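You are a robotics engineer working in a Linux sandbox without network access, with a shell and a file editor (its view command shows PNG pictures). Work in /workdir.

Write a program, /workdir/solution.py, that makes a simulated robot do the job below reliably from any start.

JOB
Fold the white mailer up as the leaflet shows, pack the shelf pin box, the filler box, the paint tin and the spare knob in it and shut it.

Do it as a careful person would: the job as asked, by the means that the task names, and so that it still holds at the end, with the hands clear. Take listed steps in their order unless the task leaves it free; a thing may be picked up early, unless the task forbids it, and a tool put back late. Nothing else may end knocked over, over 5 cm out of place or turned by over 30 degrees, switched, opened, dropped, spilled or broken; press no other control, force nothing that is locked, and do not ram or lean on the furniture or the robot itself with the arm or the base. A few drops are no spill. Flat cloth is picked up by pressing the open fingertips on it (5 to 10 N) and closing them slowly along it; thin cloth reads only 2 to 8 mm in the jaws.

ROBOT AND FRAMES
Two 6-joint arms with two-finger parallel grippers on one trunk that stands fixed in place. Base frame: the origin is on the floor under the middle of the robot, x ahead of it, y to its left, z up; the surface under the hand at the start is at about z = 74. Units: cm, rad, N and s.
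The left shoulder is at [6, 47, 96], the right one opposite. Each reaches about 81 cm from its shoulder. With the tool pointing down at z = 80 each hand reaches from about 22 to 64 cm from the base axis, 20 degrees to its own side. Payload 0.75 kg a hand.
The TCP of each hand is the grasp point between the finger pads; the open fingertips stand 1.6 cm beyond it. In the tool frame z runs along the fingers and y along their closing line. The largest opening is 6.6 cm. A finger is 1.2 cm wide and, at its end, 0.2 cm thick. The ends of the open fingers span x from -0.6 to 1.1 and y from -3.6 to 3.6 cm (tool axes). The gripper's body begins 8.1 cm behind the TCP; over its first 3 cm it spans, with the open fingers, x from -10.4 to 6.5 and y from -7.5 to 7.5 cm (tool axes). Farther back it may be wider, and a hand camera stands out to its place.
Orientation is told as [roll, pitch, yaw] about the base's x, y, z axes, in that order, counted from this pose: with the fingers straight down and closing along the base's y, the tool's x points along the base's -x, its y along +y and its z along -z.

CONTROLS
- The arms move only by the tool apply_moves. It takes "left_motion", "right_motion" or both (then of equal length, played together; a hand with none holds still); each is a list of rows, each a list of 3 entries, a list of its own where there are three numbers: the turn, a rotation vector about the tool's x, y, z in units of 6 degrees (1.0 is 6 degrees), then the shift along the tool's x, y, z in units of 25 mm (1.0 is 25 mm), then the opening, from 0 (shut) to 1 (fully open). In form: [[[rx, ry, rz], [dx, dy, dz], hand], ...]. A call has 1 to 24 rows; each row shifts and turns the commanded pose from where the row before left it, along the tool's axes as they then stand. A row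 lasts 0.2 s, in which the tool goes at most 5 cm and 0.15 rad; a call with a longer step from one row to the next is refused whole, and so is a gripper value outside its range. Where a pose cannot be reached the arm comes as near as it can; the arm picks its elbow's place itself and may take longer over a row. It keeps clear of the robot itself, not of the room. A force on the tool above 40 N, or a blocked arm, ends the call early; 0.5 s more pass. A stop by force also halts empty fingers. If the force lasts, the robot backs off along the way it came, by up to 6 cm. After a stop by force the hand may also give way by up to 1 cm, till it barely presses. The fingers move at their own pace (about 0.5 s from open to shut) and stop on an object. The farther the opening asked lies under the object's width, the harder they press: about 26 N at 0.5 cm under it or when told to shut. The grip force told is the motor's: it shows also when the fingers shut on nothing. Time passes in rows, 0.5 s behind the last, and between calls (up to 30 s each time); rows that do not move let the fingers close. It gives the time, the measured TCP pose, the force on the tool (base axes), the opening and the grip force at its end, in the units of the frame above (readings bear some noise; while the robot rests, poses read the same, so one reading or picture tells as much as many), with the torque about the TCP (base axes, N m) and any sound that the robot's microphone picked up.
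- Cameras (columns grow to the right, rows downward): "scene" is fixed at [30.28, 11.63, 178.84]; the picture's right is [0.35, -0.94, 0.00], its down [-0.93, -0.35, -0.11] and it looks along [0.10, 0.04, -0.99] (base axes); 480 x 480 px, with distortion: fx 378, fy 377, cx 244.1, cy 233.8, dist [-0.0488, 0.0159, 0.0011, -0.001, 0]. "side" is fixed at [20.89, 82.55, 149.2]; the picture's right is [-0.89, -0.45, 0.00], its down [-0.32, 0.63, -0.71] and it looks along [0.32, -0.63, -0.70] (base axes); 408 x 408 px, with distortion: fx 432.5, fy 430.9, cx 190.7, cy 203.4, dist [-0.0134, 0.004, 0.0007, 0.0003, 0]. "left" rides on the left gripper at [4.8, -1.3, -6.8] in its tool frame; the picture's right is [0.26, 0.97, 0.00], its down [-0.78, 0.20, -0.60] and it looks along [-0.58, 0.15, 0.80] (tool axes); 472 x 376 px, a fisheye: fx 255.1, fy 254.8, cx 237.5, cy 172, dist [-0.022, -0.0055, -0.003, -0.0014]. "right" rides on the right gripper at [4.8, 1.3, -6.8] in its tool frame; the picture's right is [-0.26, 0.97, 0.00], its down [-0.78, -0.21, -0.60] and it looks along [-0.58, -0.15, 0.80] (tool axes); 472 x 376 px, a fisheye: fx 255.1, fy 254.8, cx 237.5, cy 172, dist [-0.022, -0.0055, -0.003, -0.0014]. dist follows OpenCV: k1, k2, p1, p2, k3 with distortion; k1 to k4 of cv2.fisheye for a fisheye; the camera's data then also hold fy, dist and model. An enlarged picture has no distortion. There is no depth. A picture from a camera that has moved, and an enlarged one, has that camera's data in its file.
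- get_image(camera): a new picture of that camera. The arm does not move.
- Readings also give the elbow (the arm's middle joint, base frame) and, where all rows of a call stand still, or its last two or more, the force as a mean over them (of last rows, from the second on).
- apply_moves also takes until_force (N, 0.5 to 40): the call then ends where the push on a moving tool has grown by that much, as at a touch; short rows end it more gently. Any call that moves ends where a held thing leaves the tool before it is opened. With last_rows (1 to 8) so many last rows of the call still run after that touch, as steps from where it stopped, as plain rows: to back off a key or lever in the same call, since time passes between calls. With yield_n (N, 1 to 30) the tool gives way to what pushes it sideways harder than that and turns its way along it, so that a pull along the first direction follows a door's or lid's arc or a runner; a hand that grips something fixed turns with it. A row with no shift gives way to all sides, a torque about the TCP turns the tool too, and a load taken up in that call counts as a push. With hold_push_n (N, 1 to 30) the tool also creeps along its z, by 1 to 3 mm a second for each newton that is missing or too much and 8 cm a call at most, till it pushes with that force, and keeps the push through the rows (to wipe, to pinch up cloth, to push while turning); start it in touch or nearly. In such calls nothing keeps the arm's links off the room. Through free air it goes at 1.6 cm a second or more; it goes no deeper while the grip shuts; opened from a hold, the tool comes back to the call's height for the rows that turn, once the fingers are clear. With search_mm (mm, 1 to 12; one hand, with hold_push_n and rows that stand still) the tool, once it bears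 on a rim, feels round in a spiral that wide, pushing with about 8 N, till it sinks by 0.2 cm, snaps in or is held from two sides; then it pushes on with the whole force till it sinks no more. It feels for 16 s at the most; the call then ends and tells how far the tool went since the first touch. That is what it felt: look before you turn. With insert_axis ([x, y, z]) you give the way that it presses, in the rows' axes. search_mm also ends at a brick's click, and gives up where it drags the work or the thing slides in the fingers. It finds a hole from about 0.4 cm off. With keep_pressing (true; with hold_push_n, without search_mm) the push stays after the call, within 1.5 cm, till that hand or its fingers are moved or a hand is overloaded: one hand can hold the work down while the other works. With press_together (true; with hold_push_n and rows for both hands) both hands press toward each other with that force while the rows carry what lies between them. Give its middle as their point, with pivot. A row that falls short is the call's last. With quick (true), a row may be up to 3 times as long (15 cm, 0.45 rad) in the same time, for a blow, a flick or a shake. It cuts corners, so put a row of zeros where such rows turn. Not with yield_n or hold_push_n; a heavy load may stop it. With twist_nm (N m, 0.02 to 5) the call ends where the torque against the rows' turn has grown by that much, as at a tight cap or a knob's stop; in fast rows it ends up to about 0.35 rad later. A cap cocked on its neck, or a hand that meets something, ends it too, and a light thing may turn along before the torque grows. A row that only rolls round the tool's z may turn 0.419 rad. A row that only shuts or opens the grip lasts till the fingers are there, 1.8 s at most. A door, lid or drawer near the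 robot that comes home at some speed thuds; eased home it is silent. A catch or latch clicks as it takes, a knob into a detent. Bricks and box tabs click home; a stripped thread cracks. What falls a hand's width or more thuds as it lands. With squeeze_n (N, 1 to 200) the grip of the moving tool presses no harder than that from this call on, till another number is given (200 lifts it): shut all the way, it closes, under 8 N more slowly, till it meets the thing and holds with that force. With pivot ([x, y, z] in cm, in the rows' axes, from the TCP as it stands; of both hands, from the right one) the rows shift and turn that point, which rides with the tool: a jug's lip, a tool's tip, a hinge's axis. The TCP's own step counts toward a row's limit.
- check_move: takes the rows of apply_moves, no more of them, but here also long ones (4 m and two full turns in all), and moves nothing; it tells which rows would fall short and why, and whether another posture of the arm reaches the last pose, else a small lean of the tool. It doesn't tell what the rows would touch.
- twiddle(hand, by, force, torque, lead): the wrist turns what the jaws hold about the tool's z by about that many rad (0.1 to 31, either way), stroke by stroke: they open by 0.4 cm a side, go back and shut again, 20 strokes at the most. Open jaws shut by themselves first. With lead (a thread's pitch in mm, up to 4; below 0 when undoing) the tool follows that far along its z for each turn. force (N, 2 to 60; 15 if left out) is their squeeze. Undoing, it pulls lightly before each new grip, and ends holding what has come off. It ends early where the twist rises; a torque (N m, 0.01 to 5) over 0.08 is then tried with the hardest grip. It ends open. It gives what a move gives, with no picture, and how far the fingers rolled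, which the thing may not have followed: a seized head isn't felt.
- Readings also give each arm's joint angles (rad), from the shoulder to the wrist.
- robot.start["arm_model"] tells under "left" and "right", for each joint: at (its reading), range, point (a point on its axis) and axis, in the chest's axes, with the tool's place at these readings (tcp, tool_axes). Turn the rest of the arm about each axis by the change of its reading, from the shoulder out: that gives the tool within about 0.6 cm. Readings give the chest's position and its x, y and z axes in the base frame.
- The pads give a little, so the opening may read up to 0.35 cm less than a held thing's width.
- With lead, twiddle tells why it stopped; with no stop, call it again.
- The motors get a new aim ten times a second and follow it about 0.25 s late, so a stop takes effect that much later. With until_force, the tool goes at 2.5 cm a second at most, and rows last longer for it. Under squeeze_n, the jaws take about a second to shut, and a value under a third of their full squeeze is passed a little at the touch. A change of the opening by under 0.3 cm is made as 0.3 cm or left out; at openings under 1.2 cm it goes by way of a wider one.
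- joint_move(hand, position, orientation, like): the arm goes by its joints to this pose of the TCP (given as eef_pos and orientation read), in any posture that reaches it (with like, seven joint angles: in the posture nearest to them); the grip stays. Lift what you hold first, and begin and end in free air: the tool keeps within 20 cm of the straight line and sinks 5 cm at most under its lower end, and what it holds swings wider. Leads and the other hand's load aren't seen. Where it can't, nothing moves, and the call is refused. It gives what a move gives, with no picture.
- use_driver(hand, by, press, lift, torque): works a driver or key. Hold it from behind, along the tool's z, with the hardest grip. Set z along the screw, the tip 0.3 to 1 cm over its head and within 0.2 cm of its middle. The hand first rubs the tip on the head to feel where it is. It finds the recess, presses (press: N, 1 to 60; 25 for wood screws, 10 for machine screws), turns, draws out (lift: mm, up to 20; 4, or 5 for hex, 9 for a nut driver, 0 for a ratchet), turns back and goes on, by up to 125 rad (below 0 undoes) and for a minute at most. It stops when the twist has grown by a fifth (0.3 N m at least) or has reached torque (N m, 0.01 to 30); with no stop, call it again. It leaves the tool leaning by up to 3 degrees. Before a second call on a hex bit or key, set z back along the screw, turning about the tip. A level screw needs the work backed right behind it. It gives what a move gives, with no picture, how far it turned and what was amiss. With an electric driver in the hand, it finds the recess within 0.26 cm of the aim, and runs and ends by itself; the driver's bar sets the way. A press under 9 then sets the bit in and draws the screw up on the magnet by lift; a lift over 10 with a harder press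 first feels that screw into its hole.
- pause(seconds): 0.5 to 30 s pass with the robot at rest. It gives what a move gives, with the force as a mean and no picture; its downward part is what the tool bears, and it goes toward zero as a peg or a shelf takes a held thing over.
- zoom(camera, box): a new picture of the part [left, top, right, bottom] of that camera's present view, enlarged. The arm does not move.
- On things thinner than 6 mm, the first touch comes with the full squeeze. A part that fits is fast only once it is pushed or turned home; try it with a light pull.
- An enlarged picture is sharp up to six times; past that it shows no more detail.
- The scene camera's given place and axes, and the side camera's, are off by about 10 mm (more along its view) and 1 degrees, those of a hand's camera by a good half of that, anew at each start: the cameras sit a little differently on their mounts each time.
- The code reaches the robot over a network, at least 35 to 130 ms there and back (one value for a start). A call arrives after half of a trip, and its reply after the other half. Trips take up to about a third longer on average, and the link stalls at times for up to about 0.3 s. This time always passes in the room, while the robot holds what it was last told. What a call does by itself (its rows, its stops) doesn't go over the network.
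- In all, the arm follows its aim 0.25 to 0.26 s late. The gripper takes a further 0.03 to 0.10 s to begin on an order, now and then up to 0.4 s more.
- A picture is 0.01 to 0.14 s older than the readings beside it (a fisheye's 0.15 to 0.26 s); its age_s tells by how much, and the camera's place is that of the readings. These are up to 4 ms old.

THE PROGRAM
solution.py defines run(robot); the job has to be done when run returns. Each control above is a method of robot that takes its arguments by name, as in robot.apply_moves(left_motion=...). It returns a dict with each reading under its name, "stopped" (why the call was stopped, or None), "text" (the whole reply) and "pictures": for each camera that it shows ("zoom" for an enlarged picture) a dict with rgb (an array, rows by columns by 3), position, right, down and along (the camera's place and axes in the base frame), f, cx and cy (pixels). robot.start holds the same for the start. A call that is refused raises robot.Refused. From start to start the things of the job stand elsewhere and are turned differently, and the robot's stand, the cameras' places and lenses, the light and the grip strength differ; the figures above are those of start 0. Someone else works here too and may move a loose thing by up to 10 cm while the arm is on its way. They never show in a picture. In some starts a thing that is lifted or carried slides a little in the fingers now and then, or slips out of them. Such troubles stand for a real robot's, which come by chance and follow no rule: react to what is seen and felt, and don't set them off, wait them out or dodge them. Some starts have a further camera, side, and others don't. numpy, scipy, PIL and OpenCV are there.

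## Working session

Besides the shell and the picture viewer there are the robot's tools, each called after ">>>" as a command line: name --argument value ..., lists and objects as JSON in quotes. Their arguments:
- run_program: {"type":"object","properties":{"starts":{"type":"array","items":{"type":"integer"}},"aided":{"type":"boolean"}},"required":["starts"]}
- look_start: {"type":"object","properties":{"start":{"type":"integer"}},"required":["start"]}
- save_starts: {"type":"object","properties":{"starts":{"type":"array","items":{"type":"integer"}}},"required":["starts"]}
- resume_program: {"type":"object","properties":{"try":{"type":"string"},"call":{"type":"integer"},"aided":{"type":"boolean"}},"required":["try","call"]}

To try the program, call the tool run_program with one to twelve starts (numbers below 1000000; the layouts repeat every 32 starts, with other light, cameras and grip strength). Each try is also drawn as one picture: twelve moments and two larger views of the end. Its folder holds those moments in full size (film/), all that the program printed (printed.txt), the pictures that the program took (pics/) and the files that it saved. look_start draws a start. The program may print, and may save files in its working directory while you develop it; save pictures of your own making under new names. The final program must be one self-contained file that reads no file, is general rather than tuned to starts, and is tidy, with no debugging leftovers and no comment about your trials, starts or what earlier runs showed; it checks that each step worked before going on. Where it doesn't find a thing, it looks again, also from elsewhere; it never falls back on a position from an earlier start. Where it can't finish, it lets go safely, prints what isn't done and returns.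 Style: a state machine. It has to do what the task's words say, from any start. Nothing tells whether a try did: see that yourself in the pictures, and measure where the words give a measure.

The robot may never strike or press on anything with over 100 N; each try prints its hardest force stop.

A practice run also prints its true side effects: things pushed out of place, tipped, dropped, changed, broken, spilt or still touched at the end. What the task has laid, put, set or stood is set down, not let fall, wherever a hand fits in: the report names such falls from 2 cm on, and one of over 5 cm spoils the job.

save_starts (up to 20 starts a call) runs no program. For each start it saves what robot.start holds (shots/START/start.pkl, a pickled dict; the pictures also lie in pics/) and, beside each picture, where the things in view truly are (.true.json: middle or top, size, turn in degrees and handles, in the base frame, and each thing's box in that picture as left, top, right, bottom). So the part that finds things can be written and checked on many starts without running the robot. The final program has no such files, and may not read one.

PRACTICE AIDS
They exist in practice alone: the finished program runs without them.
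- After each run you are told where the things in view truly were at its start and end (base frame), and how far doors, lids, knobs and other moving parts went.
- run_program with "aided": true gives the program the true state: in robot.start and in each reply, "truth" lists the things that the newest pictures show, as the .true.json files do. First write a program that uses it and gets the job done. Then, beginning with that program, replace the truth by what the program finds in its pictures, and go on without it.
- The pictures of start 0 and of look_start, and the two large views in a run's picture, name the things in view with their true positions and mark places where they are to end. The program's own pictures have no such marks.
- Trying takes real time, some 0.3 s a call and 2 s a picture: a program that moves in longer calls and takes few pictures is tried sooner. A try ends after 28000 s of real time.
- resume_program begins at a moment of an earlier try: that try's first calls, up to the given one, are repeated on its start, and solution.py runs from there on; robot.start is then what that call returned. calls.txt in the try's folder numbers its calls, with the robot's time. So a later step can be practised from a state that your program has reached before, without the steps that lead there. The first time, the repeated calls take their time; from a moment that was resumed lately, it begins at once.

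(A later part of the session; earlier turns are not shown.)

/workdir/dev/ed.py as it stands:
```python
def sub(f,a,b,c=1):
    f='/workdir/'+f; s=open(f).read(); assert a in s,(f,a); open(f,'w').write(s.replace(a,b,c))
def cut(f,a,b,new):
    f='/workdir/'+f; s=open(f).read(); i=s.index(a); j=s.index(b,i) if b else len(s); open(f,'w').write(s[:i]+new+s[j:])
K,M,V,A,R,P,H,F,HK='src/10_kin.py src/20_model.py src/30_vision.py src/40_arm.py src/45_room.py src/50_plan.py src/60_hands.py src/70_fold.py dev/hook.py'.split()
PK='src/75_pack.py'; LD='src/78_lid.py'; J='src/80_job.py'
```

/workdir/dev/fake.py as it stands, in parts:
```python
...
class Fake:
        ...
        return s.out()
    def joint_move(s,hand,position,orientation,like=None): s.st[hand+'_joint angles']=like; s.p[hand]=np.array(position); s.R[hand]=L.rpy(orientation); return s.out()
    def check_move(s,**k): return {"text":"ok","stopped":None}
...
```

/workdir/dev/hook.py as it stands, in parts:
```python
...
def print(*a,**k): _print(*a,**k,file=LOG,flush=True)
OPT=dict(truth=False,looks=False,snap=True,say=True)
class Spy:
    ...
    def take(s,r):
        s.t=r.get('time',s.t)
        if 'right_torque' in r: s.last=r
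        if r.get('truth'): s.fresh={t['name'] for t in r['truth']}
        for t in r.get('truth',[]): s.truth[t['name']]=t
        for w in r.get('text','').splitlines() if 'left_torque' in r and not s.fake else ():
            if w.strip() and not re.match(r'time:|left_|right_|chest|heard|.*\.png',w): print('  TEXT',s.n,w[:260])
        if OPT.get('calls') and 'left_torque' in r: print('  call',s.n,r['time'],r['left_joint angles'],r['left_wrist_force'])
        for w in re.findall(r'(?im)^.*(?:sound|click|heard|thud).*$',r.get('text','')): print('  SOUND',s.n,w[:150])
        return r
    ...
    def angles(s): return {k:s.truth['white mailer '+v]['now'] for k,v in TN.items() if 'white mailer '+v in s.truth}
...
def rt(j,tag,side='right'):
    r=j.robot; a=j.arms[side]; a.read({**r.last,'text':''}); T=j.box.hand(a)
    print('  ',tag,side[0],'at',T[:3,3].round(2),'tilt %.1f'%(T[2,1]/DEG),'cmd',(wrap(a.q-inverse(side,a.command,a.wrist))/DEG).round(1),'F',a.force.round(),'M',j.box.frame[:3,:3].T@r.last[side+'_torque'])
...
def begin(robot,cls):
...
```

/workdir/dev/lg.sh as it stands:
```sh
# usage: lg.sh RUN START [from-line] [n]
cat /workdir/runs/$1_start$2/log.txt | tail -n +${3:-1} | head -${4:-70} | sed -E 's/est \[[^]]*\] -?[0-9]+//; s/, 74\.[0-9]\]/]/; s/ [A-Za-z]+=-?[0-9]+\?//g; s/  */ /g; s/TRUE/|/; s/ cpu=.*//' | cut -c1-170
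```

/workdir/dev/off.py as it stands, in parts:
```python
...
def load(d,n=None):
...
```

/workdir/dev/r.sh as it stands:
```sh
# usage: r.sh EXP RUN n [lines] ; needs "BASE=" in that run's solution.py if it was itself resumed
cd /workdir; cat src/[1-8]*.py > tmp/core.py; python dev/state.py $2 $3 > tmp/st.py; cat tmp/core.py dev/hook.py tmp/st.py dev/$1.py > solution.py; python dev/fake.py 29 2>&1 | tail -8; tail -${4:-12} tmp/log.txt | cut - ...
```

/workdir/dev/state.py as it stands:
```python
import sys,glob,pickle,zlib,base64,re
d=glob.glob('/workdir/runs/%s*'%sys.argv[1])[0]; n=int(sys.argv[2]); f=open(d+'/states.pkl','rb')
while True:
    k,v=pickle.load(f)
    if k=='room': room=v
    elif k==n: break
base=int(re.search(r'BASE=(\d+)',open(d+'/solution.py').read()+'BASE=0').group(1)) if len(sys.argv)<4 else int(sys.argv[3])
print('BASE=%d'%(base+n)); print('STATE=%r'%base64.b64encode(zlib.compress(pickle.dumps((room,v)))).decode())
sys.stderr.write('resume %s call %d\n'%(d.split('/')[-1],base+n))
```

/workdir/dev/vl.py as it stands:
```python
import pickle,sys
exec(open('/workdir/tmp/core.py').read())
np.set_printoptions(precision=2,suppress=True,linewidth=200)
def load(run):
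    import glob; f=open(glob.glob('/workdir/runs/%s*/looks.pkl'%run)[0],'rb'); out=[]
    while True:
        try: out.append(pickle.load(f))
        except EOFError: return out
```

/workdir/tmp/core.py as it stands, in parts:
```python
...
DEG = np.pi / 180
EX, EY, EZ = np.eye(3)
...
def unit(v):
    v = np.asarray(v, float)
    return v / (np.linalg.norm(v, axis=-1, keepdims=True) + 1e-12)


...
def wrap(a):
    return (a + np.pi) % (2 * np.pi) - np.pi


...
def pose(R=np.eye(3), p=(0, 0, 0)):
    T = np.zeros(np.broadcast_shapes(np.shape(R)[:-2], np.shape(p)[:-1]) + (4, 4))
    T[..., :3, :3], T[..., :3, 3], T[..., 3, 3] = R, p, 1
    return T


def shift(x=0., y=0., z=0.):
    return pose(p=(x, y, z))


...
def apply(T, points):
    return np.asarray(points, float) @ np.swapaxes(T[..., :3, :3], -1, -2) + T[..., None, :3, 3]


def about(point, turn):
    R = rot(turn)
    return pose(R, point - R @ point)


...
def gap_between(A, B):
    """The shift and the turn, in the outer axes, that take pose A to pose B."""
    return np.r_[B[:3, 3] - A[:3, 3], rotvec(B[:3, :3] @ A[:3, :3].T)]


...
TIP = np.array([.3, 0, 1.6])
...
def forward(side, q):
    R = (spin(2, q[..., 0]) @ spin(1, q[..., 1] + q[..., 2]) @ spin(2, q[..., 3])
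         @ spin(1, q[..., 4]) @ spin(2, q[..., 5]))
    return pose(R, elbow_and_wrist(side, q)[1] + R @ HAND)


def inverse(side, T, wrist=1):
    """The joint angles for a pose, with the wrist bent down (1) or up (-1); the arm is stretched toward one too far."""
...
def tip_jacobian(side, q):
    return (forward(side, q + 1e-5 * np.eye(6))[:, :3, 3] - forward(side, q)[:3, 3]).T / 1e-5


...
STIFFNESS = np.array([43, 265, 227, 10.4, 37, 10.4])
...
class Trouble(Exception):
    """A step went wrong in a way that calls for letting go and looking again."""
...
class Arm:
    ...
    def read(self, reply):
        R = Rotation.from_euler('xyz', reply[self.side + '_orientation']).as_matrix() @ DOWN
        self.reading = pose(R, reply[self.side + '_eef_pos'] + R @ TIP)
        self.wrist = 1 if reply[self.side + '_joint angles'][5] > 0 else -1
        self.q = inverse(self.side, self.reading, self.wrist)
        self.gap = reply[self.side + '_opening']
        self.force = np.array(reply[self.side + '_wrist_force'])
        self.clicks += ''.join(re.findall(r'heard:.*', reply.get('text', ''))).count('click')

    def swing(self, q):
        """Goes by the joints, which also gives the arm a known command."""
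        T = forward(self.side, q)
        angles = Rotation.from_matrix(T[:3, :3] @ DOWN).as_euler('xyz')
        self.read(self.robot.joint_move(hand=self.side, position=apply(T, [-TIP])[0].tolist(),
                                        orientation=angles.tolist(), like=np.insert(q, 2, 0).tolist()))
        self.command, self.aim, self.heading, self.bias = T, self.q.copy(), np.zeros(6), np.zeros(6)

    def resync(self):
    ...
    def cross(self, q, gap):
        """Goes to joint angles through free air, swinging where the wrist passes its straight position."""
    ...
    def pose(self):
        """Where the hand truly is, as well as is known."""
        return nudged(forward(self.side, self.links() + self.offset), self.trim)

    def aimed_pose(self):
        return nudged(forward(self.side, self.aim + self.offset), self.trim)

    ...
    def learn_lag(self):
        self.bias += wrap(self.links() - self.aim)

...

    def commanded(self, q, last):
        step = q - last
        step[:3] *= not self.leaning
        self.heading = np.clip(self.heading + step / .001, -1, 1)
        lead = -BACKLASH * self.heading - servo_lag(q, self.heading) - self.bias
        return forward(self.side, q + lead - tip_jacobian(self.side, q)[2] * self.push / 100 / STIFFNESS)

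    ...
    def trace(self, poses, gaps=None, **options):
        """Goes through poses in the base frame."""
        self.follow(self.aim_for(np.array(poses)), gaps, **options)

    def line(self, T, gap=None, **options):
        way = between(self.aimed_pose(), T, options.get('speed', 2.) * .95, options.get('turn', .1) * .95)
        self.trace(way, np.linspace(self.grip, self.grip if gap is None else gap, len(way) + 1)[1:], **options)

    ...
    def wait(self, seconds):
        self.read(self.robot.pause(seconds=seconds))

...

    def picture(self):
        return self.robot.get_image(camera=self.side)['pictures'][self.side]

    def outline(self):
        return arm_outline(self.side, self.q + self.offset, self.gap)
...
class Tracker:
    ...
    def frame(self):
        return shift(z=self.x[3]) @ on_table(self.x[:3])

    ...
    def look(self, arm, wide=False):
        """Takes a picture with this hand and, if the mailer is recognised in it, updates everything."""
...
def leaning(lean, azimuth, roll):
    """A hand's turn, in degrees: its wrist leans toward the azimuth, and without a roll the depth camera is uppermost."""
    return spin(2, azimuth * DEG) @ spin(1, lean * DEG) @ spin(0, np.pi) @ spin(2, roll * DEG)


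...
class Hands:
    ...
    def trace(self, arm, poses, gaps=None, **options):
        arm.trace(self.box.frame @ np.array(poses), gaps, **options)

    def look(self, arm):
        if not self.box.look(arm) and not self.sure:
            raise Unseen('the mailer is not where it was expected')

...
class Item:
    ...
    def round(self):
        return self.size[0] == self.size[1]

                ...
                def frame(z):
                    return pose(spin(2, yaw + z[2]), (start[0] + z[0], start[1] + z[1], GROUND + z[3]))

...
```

```bash
cd /workdir && cat > dev/t1.py <<'E'
exec(open('/workdir/dev/off.py').read())
for run,n in(('058_start3',315),('058_start8',274),('058_start3',453),('058_start14',183),('058_start21',243)):
    j=load(run,n); a=j.right; Jm=tip_jacobian('right',a.q)/100
    print(run,n,'q',a.q.round(2),'tau',(a.force@Jm).round(2),'defl',(a.force@Jm/STIFFNESS/DEG).round(1),'cmd',(wrap(a.q-inverse('right',a.command))/DEG).round(1),'lead',(Jm[2]*a.push/STIFFNESS/DEG).round(1),'bias',(a.bias/DEG).round(1))
E
OMP_NUM_THREADS=1 python dev/t1.py | grep -v ^spot
```

```text
058_start3 315 q [ 0.89  0.93  1.45  2.23  0.56 -2.58] tau [ -0.62 -14.61  -7.61   1.27   3.46  -0.  ] defl [-0.8 -3.2 -1.9  7.   5.4 -0. ] cmd [-0.9 -2.3 -1.1  1.5  0.8  1.2] lead [ 0.  -2.3 -1.5  5.5  3.9 -0. ] bias [ 0.1 -0.2  0.  -0.7 -0.8  0.3]
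058_start8 274 q [ 0.94  1.    1.27  2.51  0.48 -2.67] tau [ -1.25 -16.5   -7.95   0.92   4.02   0.  ] defl [-1.7 -3.6 -2.   5.1  6.2  0. ] cmd [-1.  -3.1 -0.6  0.7  1.7  0.5] lead [ 0.  -2.5 -1.7  3.9  4.5 -0. ] bias [-0.2 -0.  -0.  -0.7 -0.3  0. ]
058_start3 453 q [ 0.87  0.8   1.55  1.64  0.54 -2.16] tau [  1.84 -15.35  -7.44   1.65   3.1    0.01] defl [ 2.5 -3.3 -1.9  9.1  4.8  0.1] cmd [ 0.5 -2.7 -1.   2.4  1.6  1.1] lead [ 0.  -2.1 -1.4  6.9  2.1 -0. ] bias [ 0.4 -0.3 -0.1 -0.9 -0.4  0.7]
058_start14 183 q [ 1.1   1.01  1.04  0.35  0.56 -0.59] tau [  0.85 -10.12  -3.4    0.51   0.32   0.01] defl [ 1.1 -2.2 -0.9  2.8  0.5  0.1] cmd [ 0.1 -1.2 -1.2  0.8  0.8  0.6] lead [ 0.  -1.7 -1.1  2.2 -1.8 -0. ] bias [ 0.4 -0.3  0.4 -0.   0.   0.3]
058_start21 243 q [ 1.01  0.84  1.31  0.25  0.67 -0.58] tau [  0.5  -10.86  -3.16   0.44   0.85   0.01] defl [ 0.7 -2.3 -0.8  2.4  1.3  0.1] cmd [ 0.1 -1.8 -0.5  1.1  0.4  0.3] lead [ 0.  -1.5 -1.   1.7 -1.1  0. ] bias [ 0.2  0.2 -0.5  0.1  0.5 -0.2]
```

```bash
cd /workdir && cat > dev/t1.py <<'E'
exec(open('/workdir/dev/off.py').read())
j=load('058_start21',253); a=j.right; q=a.q
T=forward('right',q)@shift(*-TIP); Jf=np.array([gap_between(T,forward('right',q+e)@shift(*-TIP)) for e in 1e-5*np.eye(6)])/1e-5; Jf[:,:3]/=100
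for l in open('/workdir/runs/060_start21/log.txt'):
    if 'rock' in l:
        _,c,F,M=[np.array(x.split(),float) for x in re.findall(r'\[([^]]*)\]',l)]
        print(l.split()[1],'tau',(Jf@np.r_[F,j.box.frame[:3,:3]@M]).round(2),'cmd',c)
E
OMP_NUM_THREADS=1 python dev/t1.py | grep -v ^spot; grep -l "10\.4" dev/*.py notes* 2>/dev/null | head
```

```text
1 tau [  0.34 -10.77  -3.42   0.47   0.48   0.31] cmd [ 0.3 -1.7 -0.3  0.5 -0.3  0.8]
2 tau [  0.62 -10.06  -2.76   0.27   0.65   0.17] cmd [ 0.5 -1.8 -0.3 -0.1 -0.2  0.6]
3 tau [  0.9  -10.4   -2.63   0.1    0.81   0.04] cmd [ 0.6 -1.9 -0.3 -0.3 -0.2  0.4]
4 tau [  1.19 -10.71  -2.46   0.08   1.03  -0.02] cmd [ 0.6 -2.  -0.  -0.1 -0.5  0.3]
5 tau [  0.93 -11.73  -2.82   0.05   1.03  -0.05] cmd [ 0.6 -2.1 -0.1  0.2 -0.2 -0.1]
3 tau [-0.26 -7.25 -5.74  0.   -2.02 -0.19] cmd [-0.2 -0.3 -1.   0.2 -0.1 -0.8]
2 tau [-0.26 -8.66 -6.22  0.22 -1.79 -0.28] cmd [-0.3 -0.3 -0.8  0.6 -0.3 -1. ]
1 tau [-0.75 -7.78 -5.48  0.54 -1.46  0.05] cmd [-0.5 -0.4 -0.7  0.7 -0.3  0.1]
0 tau [-0.62 -8.58 -5.54  0.68 -1.24  0.16] cmd [-0.5 -0.3 -1.1  0.5  0.3  0.1]
-1 tau [-0.61 -8.04 -5.26  0.61 -1.22  0.13] cmd [-0.6 -0.4 -0.9  0.7 -0.  -0.1]
-2 tau [-0.86 -8.83 -6.    0.65 -1.5   0.17] cmd [-0.6 -0.4 -1.1  0.2  0.3  0.2]
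-3 tau [-0.69 -8.83 -6.    0.56 -1.46  0.01] cmd [-0.7 -0.6 -0.6  0.6 -0.3  0. ]
-4 tau [-0.78 -8.92 -5.49  0.55 -1.07  0.05] cmd [-0.7 -0.6 -0.9  0.5  0.  -0.2]
-2 tau [  0.04 -11.75  -2.61   0.69   1.69   0.1 ] cmd [ 0.  -1.9 -0.3  0.7  0.2 -0. ]
-1 tau [  0.38 -11.24  -3.11   0.77   1.22   0.08] cmd [ 0.2 -2.  -0.   0.3 -0.2  0.4]
0 tau [  0.85 -11.18  -2.96   0.89   1.3    0.12] cmd [ 0.2 -1.8 -0.3  0.4  0.   0.6]
1 tau [  0.88 -10.88  -3.06   0.73   1.     0.2 ] cmd [ 0.3 -1.7 -0.5  0.1  0.3  1.1]
2 tau [  0.48 -10.9   -2.12   0.09   1.29   0.14] cmd [ 0.5 -1.9 -0.1 -0.1 -0.3  0.8]
dev/lib0.py
```

```bash
cd /workdir && python - <<'E'
exec(open('/workdir/dev/ed.py').read())
sub(HK,"r'time:|left_|right_|chest|heard|","r'time:|left_|right_|chest|heard|.*joints allow|stops so far|")
sub(A,"""        self.read(self.robot.joint_move(hand=self.side, position=apply(T, [-TIP])[0].tolist(),
                                        orientation=angles.tolist(), like=np.insert(q, 2, 0).tolist()))
        self.command, self.aim, self.heading, self.bias = T, self.q.copy(), np.zeros(6), np.zeros(6)
""","""        reply = self.robot.joint_move(hand=self.side, position=apply(T, [-TIP])[0].tolist(), orientation=angles.tolist(),
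                                      like=np.insert(q * [-1, 1, 1, -1, 1, -1], 2, 0).tolist())
        self.read(reply)
        self.command, self.aim, self.heading, self.bias = T, self.q.copy(), np.zeros(6), np.zeros(6)
        if reply['stopped']:
            self.command = self.reading
            raise Trouble(reply['stopped'])
""")
sub(A,"""        self.force = np.array(reply[self.side + '_wrist_force'])
""","""        self.force, self.torque = (np.array(reply[self.side + name]) for name in ('_wrist_force', '_torque'))
""")
sub(A,"""    def picture(self):
""","""    def picture(self):
        \"\"\"A picture is older than the readings, so the hand has to rest first.\"\"\"
        self.wait(.5)
""")
sub(A,"""    def commanded(self""","""    def level(self):
        \"\"\"Rocks the pressing hand until both of its open fingers bear.\"\"\"
        step, last = .9 * DEG, 0
        for _ in range(9):
            T = self.aimed_pose()
            axis = unit(np.cross(T[:3, 1], EZ))
            twist = self.torque @ axis
            if abs(twist) < .25:
                break
            step, last = step / (1 + (twist * last < 0)), twist
            self.trace([about(T[:3, 3], axis * step * np.sign(twist)) @ T] * 2)

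    def commanded(self""")
sub('dev/fake.py',"s.st[hand+'_joint angles']=like;","s.st[hand+'_joint angles']=like; s.st['stopped']=None;")
E
cat > dev/x1.py <<'E'
def run(robot):
    j=begin(robot,Job); a=j.right; r=j.robot; OPT['say']=False
    a.wait(.5); j.box.look(a); rt(j,'looked'); a.level(); rt(j,'level %d'%r.n)
    for lean,aside in((50,25),(50,-20)):
        a.push=0; a.line(shift(z=3)@a.aimed_pose())
        T=pose(leaning(lean,180+aside,0),(-17,0,.3+.5*np.sin(lean*DEG)))
        a.line(j.box.frame@shift(z=3)@T); a.learn_lag(); j.trace(a,[shift(z=1)@T]); j.box.look(a); j.box.look(a); keepx=(j.box.x.copy(),j.box.P.copy(),a.offset.copy(),a.trim.copy())
        for push in(4,10,16):
            j.trace(a,[T]*2,push=push,speed=.35); n=r.n; a.level(); A=a.pose(); rt(j,'push %d levels %d'%(push,r.n-n)); j.box.look(a)
            print('      lead',(tip_jacobian('right',a.q)[2]*push/100/STIFFNESS/DEG).round(1),'seen',gap_between(A,a.pose())/[1,1,1,DEG,DEG,DEG],((inverse('right',a.pose())-inverse('right',A))/DEG).round(1))
            j.box.x,j.box.P,a.offset,a.trim=[v.copy() for v in keepx]
E
sh dev/r.sh x1 058_start21 253 2
```

```text
    self.trace(way, np.linspace(self.grip, self.grip if gap is None else gap, len(way) + 1)[1:], **options)
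    ~~~~~~~~~~^^^^^^^^^^^^^^^^^^^^^^^^^^^^^^^^^^^^^^^^^^^^^^^^^^^^^^^^^^^^^^^^^^^^^^^^^^^^^^^^^^^^^^^^^^^^^
  File "/workdir/solution.py", line 830, in trace
    self.follow(self.aim_for(np.array(poses)), gaps, **options)
    ~~~~~~~~~~~^^^^^^^^^^^^^^^^^^^^^^^^^^^^^^^^^^^^^^^^^^^^^^^^
  File "/workdir/solution.py", line 789, in follow
    raise Trouble('a pose is out of reach')
<run_path>.Trouble: a pose is out of reach
   push 16 levels 0 r at [-19.92   0.32  -3.59] tilt -1.3 cmd [ 0. -0. -0. -0.  0.  0.] F [ 0.  0. -1.] M [ 0.04 -0.03  0.03]
      lead [ 0.  -1.9 -1.1  7.6  1.4 -0. ] seen [0. 0. 0. 0. 0. 0.] [0. 0. 0. 0. 0. 0.]resume 058_start21 call 253
```

```bash
cd /workdir && sed -i 's/((50,25),(50,-20))/((50,25),(52,10))/' dev/x1.py && sh dev/r.sh x1 058_start21 253 2
```

```text
FAKE ok 15 calls 7.400000000000004
   push 16 levels 0 r at [-19.54   0.63  -4.23] tilt -1.2 cmd [ 0. -0. -0. -0.  0.  0.] F [ 0.  0. -1.] M [ 0.04 -0.03  0.03]
      lead [ 0.  -2.  -1.2  5.1  2.2 -0. ] seen [0. 0. 0. 0. 0. 0.] [0. 0. 0. 0. 0. 0.]resume 058_start21 call 253
```

>>> resume_program --try "058_start21" --call 253 --aided true

```text
start 21: the program ran to its end; ended at 569 s after 57 calls; force stops 0; side effects: spares left inner is still touched; picture: runs/062_start21/film.png
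truly, at the start (base frame, cm): white mailer middle [44.6, 22.9, 74.1], turned -69.0 degrees; shelf pin box middle [42.1, -17.6, 75.4], turned 28.0 degrees; white mailer inside top [45.0, 23.0, 74.3], turned -69.0 degrees; filler box middle [49.4, -15.2, 75.3], turned 111.0 degrees; paint tin middle [46.0, -26.4, 75.5], turned 24.0 degrees; spare knob middle [53.0, -23.7, 75.5], turned 24.0 degrees; shallow blue tray middle [47.4, -20.5, 74.7], turned 24.0 degrees; white mailer front wall middle [36.8, 20.0, 74.1], turned to 0.0 degrees (shut 90.0, open 0.0); white mailer right front ear middle [40.8, 9.8, 74.1], turned to -0.0 degrees (shut 90.0, open 0.0); white mailer left front ear middle [33.1, 30.2, 74.1], turned to -0.0 degrees (shut 90.0, open 0.0); white mailer right outer wall middle [48.7, 11.9, 74.1], turned to -0.0 degrees (shut 90.0, open 0.0); white mailer right wall top middle [49.9, 8.8, 74.1], turned to 0.0 degrees (shut 90.0, open 0.0); white mailer right inner wall middle [51.0, 5.9, 74.1], turned to 0.0 degrees (shut 90.0, open 0.0); white mailer left outer wall middle [40.4, 33.9, 74.1], turned to -0.0 degrees (shut 90.0, open 0.0); white mailer back wall middle [52.4, 25.8, 74.1], turned to -0.0 degrees (shut 90.0, open 0.0); white mailer left wall top middle [39.3, 36.9, 74.1], turned to 0.0 degrees (shut 90.0, open 0.0)
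truly, at the end (base frame, cm): white mailer middle [37.7, 21.6, 74.2], turned 79.0 degrees; shelf pin box middle [42.1, -17.6, 75.4], turned 28.0 degrees; white mailer inside top [37.3, 21.7, 74.3], turned 79.0 degrees; filler box middle [49.4, -15.2, 75.3], turned 111.0 degrees; paint tin middle [46.0, -26.4, 75.5], turned 24.0 degrees; spare knob middle [53.0, -23.7, 75.5], turned 24.0 degrees; white mailer left inner wall middle [34.3, 3.8, 74.1], turned to 0.2 degrees (shut 90.0, open 0.0); white mailer left wall top middle [34.9, 6.9, 74.1], turned to -0.2 degrees (shut 90.0, open 0.0); white mailer right front ear middle [45.8, 31.2, 76.8], turned to 1.3 degrees (shut 90.0, open 0.0); white mailer left outer wall middle [35.5, 10.1, 74.1], turned to -0.0 degrees (shut 90.0, open 0.0); white mailer left back ear middle [29.6, 12.1, 76.8], turned to 4.3 degrees (shut 90.0, open 0.0); white mailer left front ear middle [40.0, 12.5, 77.5], turned to 88.9 degrees (shut 90.0, open 0.0); white mailer right outer wall middle [39.8, 33.2, 74.2], turned to 0.2 degrees (shut 90.0, open 0.0); white mailer right wall top middle [40.4, 36.4, 74.2], turned to -0.0 degrees (shut 90.0, open 0.0); white mailer right inner wall middle [41.0, 39.5, 74.2], turned to 0.0 degrees (shut 90.0, open 0.0); white mailer front wall middle [43.9, 20.5, 76.9], turned to 72.0 degrees (shut 90.0, open 0.0)
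truly, parts that move: white mailer front wall turns from 90 (shut) to 0 (open) degrees: 0 at the start, 0 to 72 on the way, 72 at the end; white mailer right front ear turns from 90 (shut) to 0 (open) degrees: -0 at the start, -0 to 1.4 on the way, 1.3 at the end; white mailer left front ear turns from 90 (shut) to 0 (open) degrees: -0 at the start, -0 to 88.9 on the way, 88.9 at the end; white mailer right outer wall turns from 90 (shut) to 0 (open) degrees: -0 at the start, -0 to 0.2 on the way, 0.2 at the end; white mailer right wall top turns from 90 (shut) to 0 (open) degrees: 0 at the start, 0 to 0 on the way, -0 at the end; white mailer right inner wall turns from 90 (shut) to 0 (open) degrees: 0 at the start, 0 to 0 on the way, 0 at the end; white mailer left outer wall turns from 90 (shut) to 0 (open) degrees: -0 at the start, -0 to -0 on the way, -0 at the end; white mailer back wall turns from 90 (shut) to 0 (open) degrees: -0 at the start, -0 to -0 on the way, -0 at the end
```

```bash
cd /workdir; sh dev/lg.sh 062 21 1 30
```

```text
 TEXT 0 taken
restored | [37.7, 21.7] 80 F=72 feL=89 beL=4
 looked r at [-18.29 0.36 0.63] tilt -0.4 cmd [ 0.1 -1.7 -0.6 1. 0.4 0.4] F [-5. -8. 23.] M [0.83 0.17 0.03]
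 level 12 r at [-18.23 0.27 0.6 ] tilt 0.1 cmd [-0.1 -0.5 -0.7 0.7 -0. -0.3] F [-1. -1. 13.] M [ 0.21 -0. -0.05]
 push 4 levels 0 r at [-17. -0.33 0.92] tilt -0.6 cmd [ 0.1 -0.2 -0.7 0.1 0.1 1. ] F [ 2. 1. 10.] M [0.19 0.11 0.01]
 lead [ 0. -0.5 -0.3 2.2 0.5 -0. ] seen [-0.2 -0.16 -0.13 -0.18 0.18 -0.03] [ 0. -0.1 0.6 0.2 -0.1 -0.2]
 push 10 levels 2 r at [-17.23 -0.27 0.81] tilt -0.7 cmd [ 0.4 -1.5 -0.1 2.1 -0. -0.5] F [-4. -4. 18.] M [ 0.2 -0.01 -0.16]
 lead [ 0. -1.2 -0.8 5.5 1. -0. ] seen [-0.2 -0.12 -0.05 -0.32 0.34 0.05] [ 0.1 -0.2 0.3 -0.3 0.1 0.4]
 push 16 levels 4 r at [-17.6 -0.55 0.79] tilt -0.7 cmd [ 0.2 -2.6 -0.7 2.9 0.6 -0.7] F [-7. -6. 28.] M [ 0.22 -0.06 -0.21]
 lead [ 0. -2. -1.2 9. 1.4 -0. ] seen [-0.17 -0.13 -0.04 -0.32 0.31 -0.03] [ 0. -0.2 0.4 -0.2 0.1 0.4]
 push 4 levels 1 r at [-17.02 -0.19 0.89] tilt -0.1 cmd [ 0.3 -0.3 0.4 0.7 0.2 -0.5] F [-4. -5. 10.] M [-0.19 -0.02 -0.08]
 lead [ 0. -0.5 -0.3 1.5 0.7 -0. ] seen [ 0.17 -0.21 -0.07 -0.26 0.28 -0.5 ] [-0.2 -0.1 0.2 -0.2 -0.2 0.5]
 push 10 levels 2 r at [-17.04 -0.34 0.86] tilt -0.3 cmd [ 0.4 -1.1 -0.5 1. 0.5 0.1] F [-4. -3. 16.] M [ 0.05 -0.02 -0.15]
 lead [ 0. -1.3 -0.8 3.7 1.6 -0. ] seen [ 0.13 -0.18 -0.05 -0.16 0.31 -0.46] [-0.2 -0.1 0.2 -0.1 -0.1 0.4]
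 push 16 levels 4 r at [-17.37 -0.52 0.81] tilt -0.2 cmd [ 0.2 -2.3 -0.7 1.8 1. -0.6] F [-6. -5. 24.] M [ 0.08 -0.03 -0.23]
 lead [ 0. -2. -1.3 6.2 2.3 -0. ] seen [ 0.15 -0.18 -0.02 -0.21 0.21 -0.47] [-0.2 -0.1 0.2 -0.2 -0.2 0.5]
```

```bash
cd /workdir && wc -l src/* && cat src/40_arm.py
```

```text
   220 src/10_kin.py
   138 src/20_model.py
   308 src/30_vision.py
   280 src/40_arm.py
    94 src/45_room.py
   123 src/50_plan.py
   424 src/60_hands.py
   212 src/70_fold.py
   314 src/75_pack.py
    62 src/78_lid.py
   184 src/80_job.py
  2359 total


# ---------------------------------------------------------------- driving an arm

STIFFNESS = np.array([43, 265, 227, 10.4, 37, 10.4])
BACKLASH = -np.array([.15, .07, .15, .3, .17, .38]) * DEG


class Trouble(Exception):
    """A step went wrong in a way that calls for letting go and looking again."""


class Unseen(Trouble):
    """A picture does not show the mailer as it was expected."""


def servo_lag(q, heading):
    """How far the joints rest from their command, by weight and by friction against their last heading."""
    hand = (spin(1, q[1] + q[2]) @ spin(2, q[3]) @ spin(1, q[4]))[0, 2]
    elbow = np.sin(q[1] + q[2]) + .35 * hand
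    shoulder = elbow + 1.3 * np.sin(q[1] + CRANK)
    weight = np.array([0, 11.5 * shoulder, 16 * elbow - 4.5, 0, 4 * hand, 0])
    return 1e-3 * (weight - heading * np.array([5.2, 2 + 5.7 * shoulder, 6.5, 2, 1, 4]))


class Arm:
    """Moves one arm by joint aims, leading the command by what the soft joints lag."""

    def __init__(self, robot, side):
        self.robot, self.side = robot, side
        self.offset = np.zeros(6)    # the joints' true angles less their readings
        self.trim = np.zeros(6)      # what the last picture showed beyond that
        self.bias = np.zeros(6)      # the lag that the model misses
        self.heading = np.zeros(6)
        self.push = 0.               # downward force, in N
        self.leaning = False         # keeps the big joints' friction lead as it is
        self.gripping = False
        self.seen = False
        self.clicks = 0
        self.read(robot.start)
        self.grip = min(self.gap, OPEN)
        self.mount = self.sample = None

    def read(self, reply):
        R = Rotation.from_euler('xyz', reply[self.side + '_orientation']).as_matrix() @ DOWN
        self.reading = pose(R, reply[self.side + '_eef_pos'] + R @ TIP)
        self.wrist = 1 if reply[self.side + '_joint angles'][5] > 0 else -1
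        self.q = inverse(self.side, self.reading, self.wrist)
        self.gap = reply[self.side + '_opening']
        self.force, self.torque = (np.array(reply[self.side + name]) for name in ('_wrist_force', '_torque'))
        self.clicks += ''.join(re.findall(r'heard:.*', reply.get('text', ''))).count('click')

    def swing(self, q):
        """Goes by the joints, which also gives the arm a known command."""
        T = forward(self.side, q)
        angles = Rotation.from_matrix(T[:3, :3] @ DOWN).as_euler('xyz')
        reply = self.robot.joint_move(hand=self.side, position=apply(T, [-TIP])[0].tolist(), orientation=angles.tolist(),
                                      like=np.insert(q * [-1, 1, 1, -1, 1, -1], 2, 0).tolist())
        self.read(reply)
        self.command, self.aim, self.heading, self.bias = T, self.q.copy(), np.zeros(6), np.zeros(6)
        if reply['stopped']:
            self.command = self.reading
            raise Trouble(reply['stopped'])

    def resync(self):
        self.swing(inverse(self.side, shift(z=1) @ self.reading, self.wrist))

    def cross(self, q, gap):
        """Goes to joint angles through free air, swinging where the wrist passes its straight position."""
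        if q[4] * self.aim[4] < 0:
            near, far = (self.aim + (q - self.aim) * np.clip((s * STRAIGHT * self.wrist - self.aim[4]) / (q[4] - self.aim[4]), 0, 1)
                         for s in (1, -1))
            self.follow([near], gap, speed=4.5, turn=.14)
            self.swing(far)
        self.follow([q], gap, speed=4.5, turn=.14)

    def links(self):
        return self.q + BACKLASH * self.heading

    def pose(self):
        """Where the hand truly is, as well as is known."""
        return nudged(forward(self.side, self.links() + self.offset), self.trim)

    def aimed_pose(self):
        return nudged(forward(self.side, self.aim + self.offset), self.trim)

    def aim_for(self, T, wrist=None):
        return inverse(self.side, nudged(T, -self.trim), wrist or self.wrist) - self.offset

    def learn_lag(self):
        self.bias += wrap(self.links() - self.aim)

    def settle(self, within=.35):
        """Makes up for what the hand, in free air, has come to rest off its aim."""
        if np.linalg.norm(gap_between(self.pose(), self.aimed_pose())[:3]) > within:
            self.learn_lag()
            self.follow([self.aim] * 2)

    def level(self):
        """Rocks the pressing hand until both of its open fingers bear."""
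        step, last = .9 * DEG, 0
        for _ in range(9):
            T = self.aimed_pose()
            axis = unit(np.cross(T[:3, 1], EZ))
            twist = self.torque @ axis
            if abs(twist) < .25:
                break
            step, last = step / (1 + (twist * last < 0)), twist
            self.trace([about(T[:3, 3], axis * step * np.sign(twist)) @ T] * 2)

    def commanded(self, q, last):
        step = q - last
        step[:3] *= not self.leaning
        self.heading = np.clip(self.heading + step / .001, -1, 1)
        lead = -BACKLASH * self.heading - servo_lag(q, self.heading) - self.bias
        return forward(self.side, q + lead - tip_jacobian(self.side, q)[2] * self.push / 100 / STIFFNESS)

    def follow(self, aims, gaps=None, push=None, speed=2., turn=.1, **options):
        """Goes through joint aims, at most speed (cm) and turn (rad) a row, with these jaw gaps and pushes."""
        gaps = np.broadcast_to(self.grip if gaps is None else gaps, len(aims))
        pushes = np.broadcast_to(self.push if push is None else push, len(aims))
        if joint_room(np.array(aims)).min() < -.17:
            raise Trouble('a pose is out of reach')
        targets = []
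        for q, gap, self.push in zip(aims, gaps, pushes):
            q0, gap0 = self.aim, self.grip
            way = forward(self.side, np.linspace(q0, q, 9))
            steps = np.array([gap_between(a, b) for a, b in zip(way, way[1:])])
            n = int(8 * max(np.linalg.norm(steps[:, :3], axis=1).max() / speed,
                            np.linalg.norm(steps[:, 3:], axis=1).max() / turn)) + 1
            for f in (np.arange(n) + 1) / n:
                target = self.commanded(q0 + f * (q - q0), self.aim)
                self.aim, self.grip = q0 + f * (q - q0), gap0 + f * (gap - gap0)
                targets.append((target, self.grip))
        self.play(targets, options)

    def play(self, targets, options):
        """Sends commanded poses and gaps as rows; it goes on after card has left fingers that were not to hold it."""
        while targets:
            rows, done = [], []
            for k, (target, gap) in enumerate(targets):
                way = between(self.command, target, 4.6, .145)
                if len(rows) + len(way) > 24:
                    break
                for T in way:
                    step = shift(*TIP) @ inv(self.command) @ T @ shift(*-TIP)
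                    rows.append([(rotvec(step[:3, :3]) / (6 * DEG)).tolist(), (step[:3, 3] / 2.5).tolist(),
                                 float(np.clip(gap / OPEN, 0, 1))])
                    self.command = T
                    done.append(k + 1)
            reply = self.robot.apply_moves(**{self.side + '_motion': rows}, **options)
            self.read(reply)
            why, row = reply['stopped'], len(rows)
            if why:
                self.command = self.reading
                if self.gripping or 'left the tool' not in why:
                    self.push, self.leaning, self.gripping, self.aim = 0., False, False, self.links()
                    raise Trouble(why)
                row = min(row, int(next(iter(re.findall(r'row (\d+)', why)), row)))
            targets = targets[max(done[row - 1] - bool(why), 1):]

    def trace(self, poses, gaps=None, **options):
        """Goes through poses in the base frame."""
        self.follow(self.aim_for(np.array(poses)), gaps, **options)

    def line(self, T, gap=None, **options):
        way = between(self.aimed_pose(), T, options.get('speed', 2.) * .95, options.get('turn', .1) * .95)
        self.trace(way, np.linspace(self.grip, self.grip if gap is None else gap, len(way) + 1)[1:], **options)

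    def jaws(self, gap, squeeze=200, rows=3):
        self.follow([self.aim] * rows, gap, squeeze_n=squeeze)

    def wait(self, seconds):
        self.read(self.robot.pause(seconds=seconds))

    def calibrate(self):
        self.resync()
        self.jaws(OPEN)
        self.sample = self.picture()
        self.mount = find_mount(self.sample, self.side, self.gap)

    def picture(self):
        """A picture is older than the readings, so the hand has to rest first."""
        self.wait(.5)
        return self.robot.get_image(camera=self.side)['pictures'][self.side]

    def outline(self):
        return arm_outline(self.side, self.q + self.offset, self.gap)


# ---------------------------------------------------------------- keeping track of the mailer

LEAST_SHARE = .5    # of the edges that a picture should show


class Tracker:
    """Estimates the mailer's place and folds, and the arms' joint offsets, from the hand cameras."""

    def __init__(self, arms):
        self.arms = arms
        self.x = np.zeros(16)    # the mailer's x, y, yaw and height, then each arm's offsets
        self.P = np.diag(np.r_[1, 1, 1, .2, np.tile(np.array([.6, .6, .8, 1.5, 1.5, 1.5]) * DEG, 2)] ** 2)
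        self.angles = dict.fromkeys(NAMES[1:], 0.)
        self.doubt = dict.fromkeys(NAMES[1:], .3)
        self.slide = np.zeros(3)
        self.rival = {}       # other folds that the last stroke may have left
        self.locked = set()   # creases that the closed sides hold fast

    @property
    def spot(self):
        return self.x[:3]

    @property
    def frame(self):
        return shift(z=self.x[3]) @ on_table(self.x[:3])

    def disturb(self, cm, degrees, spot=None):
        """The mailer may have slid and turned by about this much."""
        if spot is not None:
            self.x[:3] = spot
        self.slide = np.hypot(self.slide, [cm, cm, degrees * DEG])

    def expect(self, angles, doubt):
        for name in set(angles) - self.locked:
            self.angles[name], self.doubt[name] = angles[name], doubt

    def lock(self, angles):
        self.expect(angles, 1)
        self.locked |= set(angles)

    def hand(self, arm):
        return inv(self.frame) @ arm.pose()

    def prior(self, arm, hand, folds=()):
        loose = np.r_[[.5] * 3, [1.3 * DEG] * 3] * (1 if arm.seen else 2)
        spread = np.r_[self.slide + 1e-3, loose, np.array(list(self.doubt.values())) * DEG]
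        return hand @ arm.mount, hand[:3, 3], {**self.angles, **dict(folds)}, spread

    def fit(self, arm, picture):
        fitters = [EdgeFit(picture, *self.prior(arm, self.hand(arm), folds)) for folds in [{}, self.rival][:1 + bool(self.rival)]]
        return max([(fitter, fitter.solve()) for fitter in fitters], key=lambda pair: pair[1]['score'] if pair[1] else -np.inf)

    def look(self, arm, wide=False):
        """Takes a picture with this hand and, if the mailer is recognised in it, updates everything."""
        picture = arm.picture()
        if wide:
            view = TopView(picture, arm.pose() @ arm.mount)
            spot, score = view.find(view.white, faces(self.angles), self.spot, 9, self.spot[2] + np.arange(-15, 16, 3) * DEG)
            if score > .25:
                self.x[:3], self.slide = spot, np.array([1, 1, 3 * DEG])
        fitter, fit = self.fit(arm, picture)
        if fit is None or fit['share'] < LEAST_SHARE or fit['good'].sum() < 25:
            return False
        move, angles = fitter.state(fit['z'])
        for name, sd in zip(NAMES[1:], np.sqrt(np.diag(fit['covariance'])[9:]) / DEG):
            measured = sd < .5 * self.doubt[name]
            self.expect({name: angles[name]}, max(1.5 * sd, .3 + .01 * angles[name]) if measured else self.doubt[name])
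        self.rival = {}
        hand = self.hand(arm)
        A = np.c_[np.array([[1, 0, 0, 0, 0, 0], [0, 1, 0, 0, 0, 0], [-hand[1, 3], hand[0, 3], 0, 0, 0, 1]]).T, np.eye(6)]
        self.update(arm, move @ hand, A @ fit['covariance'][:9, :9] @ A.T)
        return True

    def update(self, arm, hand, noise):
        own = slice(4, 10) if arm.side == 'left' else slice(10, 16)

        def predicted(x):
            return inv(shift(z=x[3]) @ on_table(x[:3])) @ forward(arm.side, arm.links() + x[own])

        self.P[:3, :3] += np.diag(self.slide ** 2)
        now = predicted(self.x)
        H = np.stack([gap_between(now, predicted(self.x + e)) / 1e-5 for e in 1e-5 * np.eye(16)], 1)
        S = H @ self.P @ H.T + noise + np.diag(np.r_[[.2] * 3, [.5 * DEG] * 3] ** 2)
        gain = self.P @ H.T @ np.linalg.inv(S)
        self.x += gain @ gap_between(now, hand)
        self.P -= gain @ H @ self.P
        self.slide = np.zeros(3)
        self.arms['left'].offset, self.arms['right'].offset = self.x[4:10].copy(), self.x[10:].copy()
        arm.trim = gap_between(forward(arm.side, arm.links() + arm.offset), self.frame @ hand)
        arm.seen = True
```

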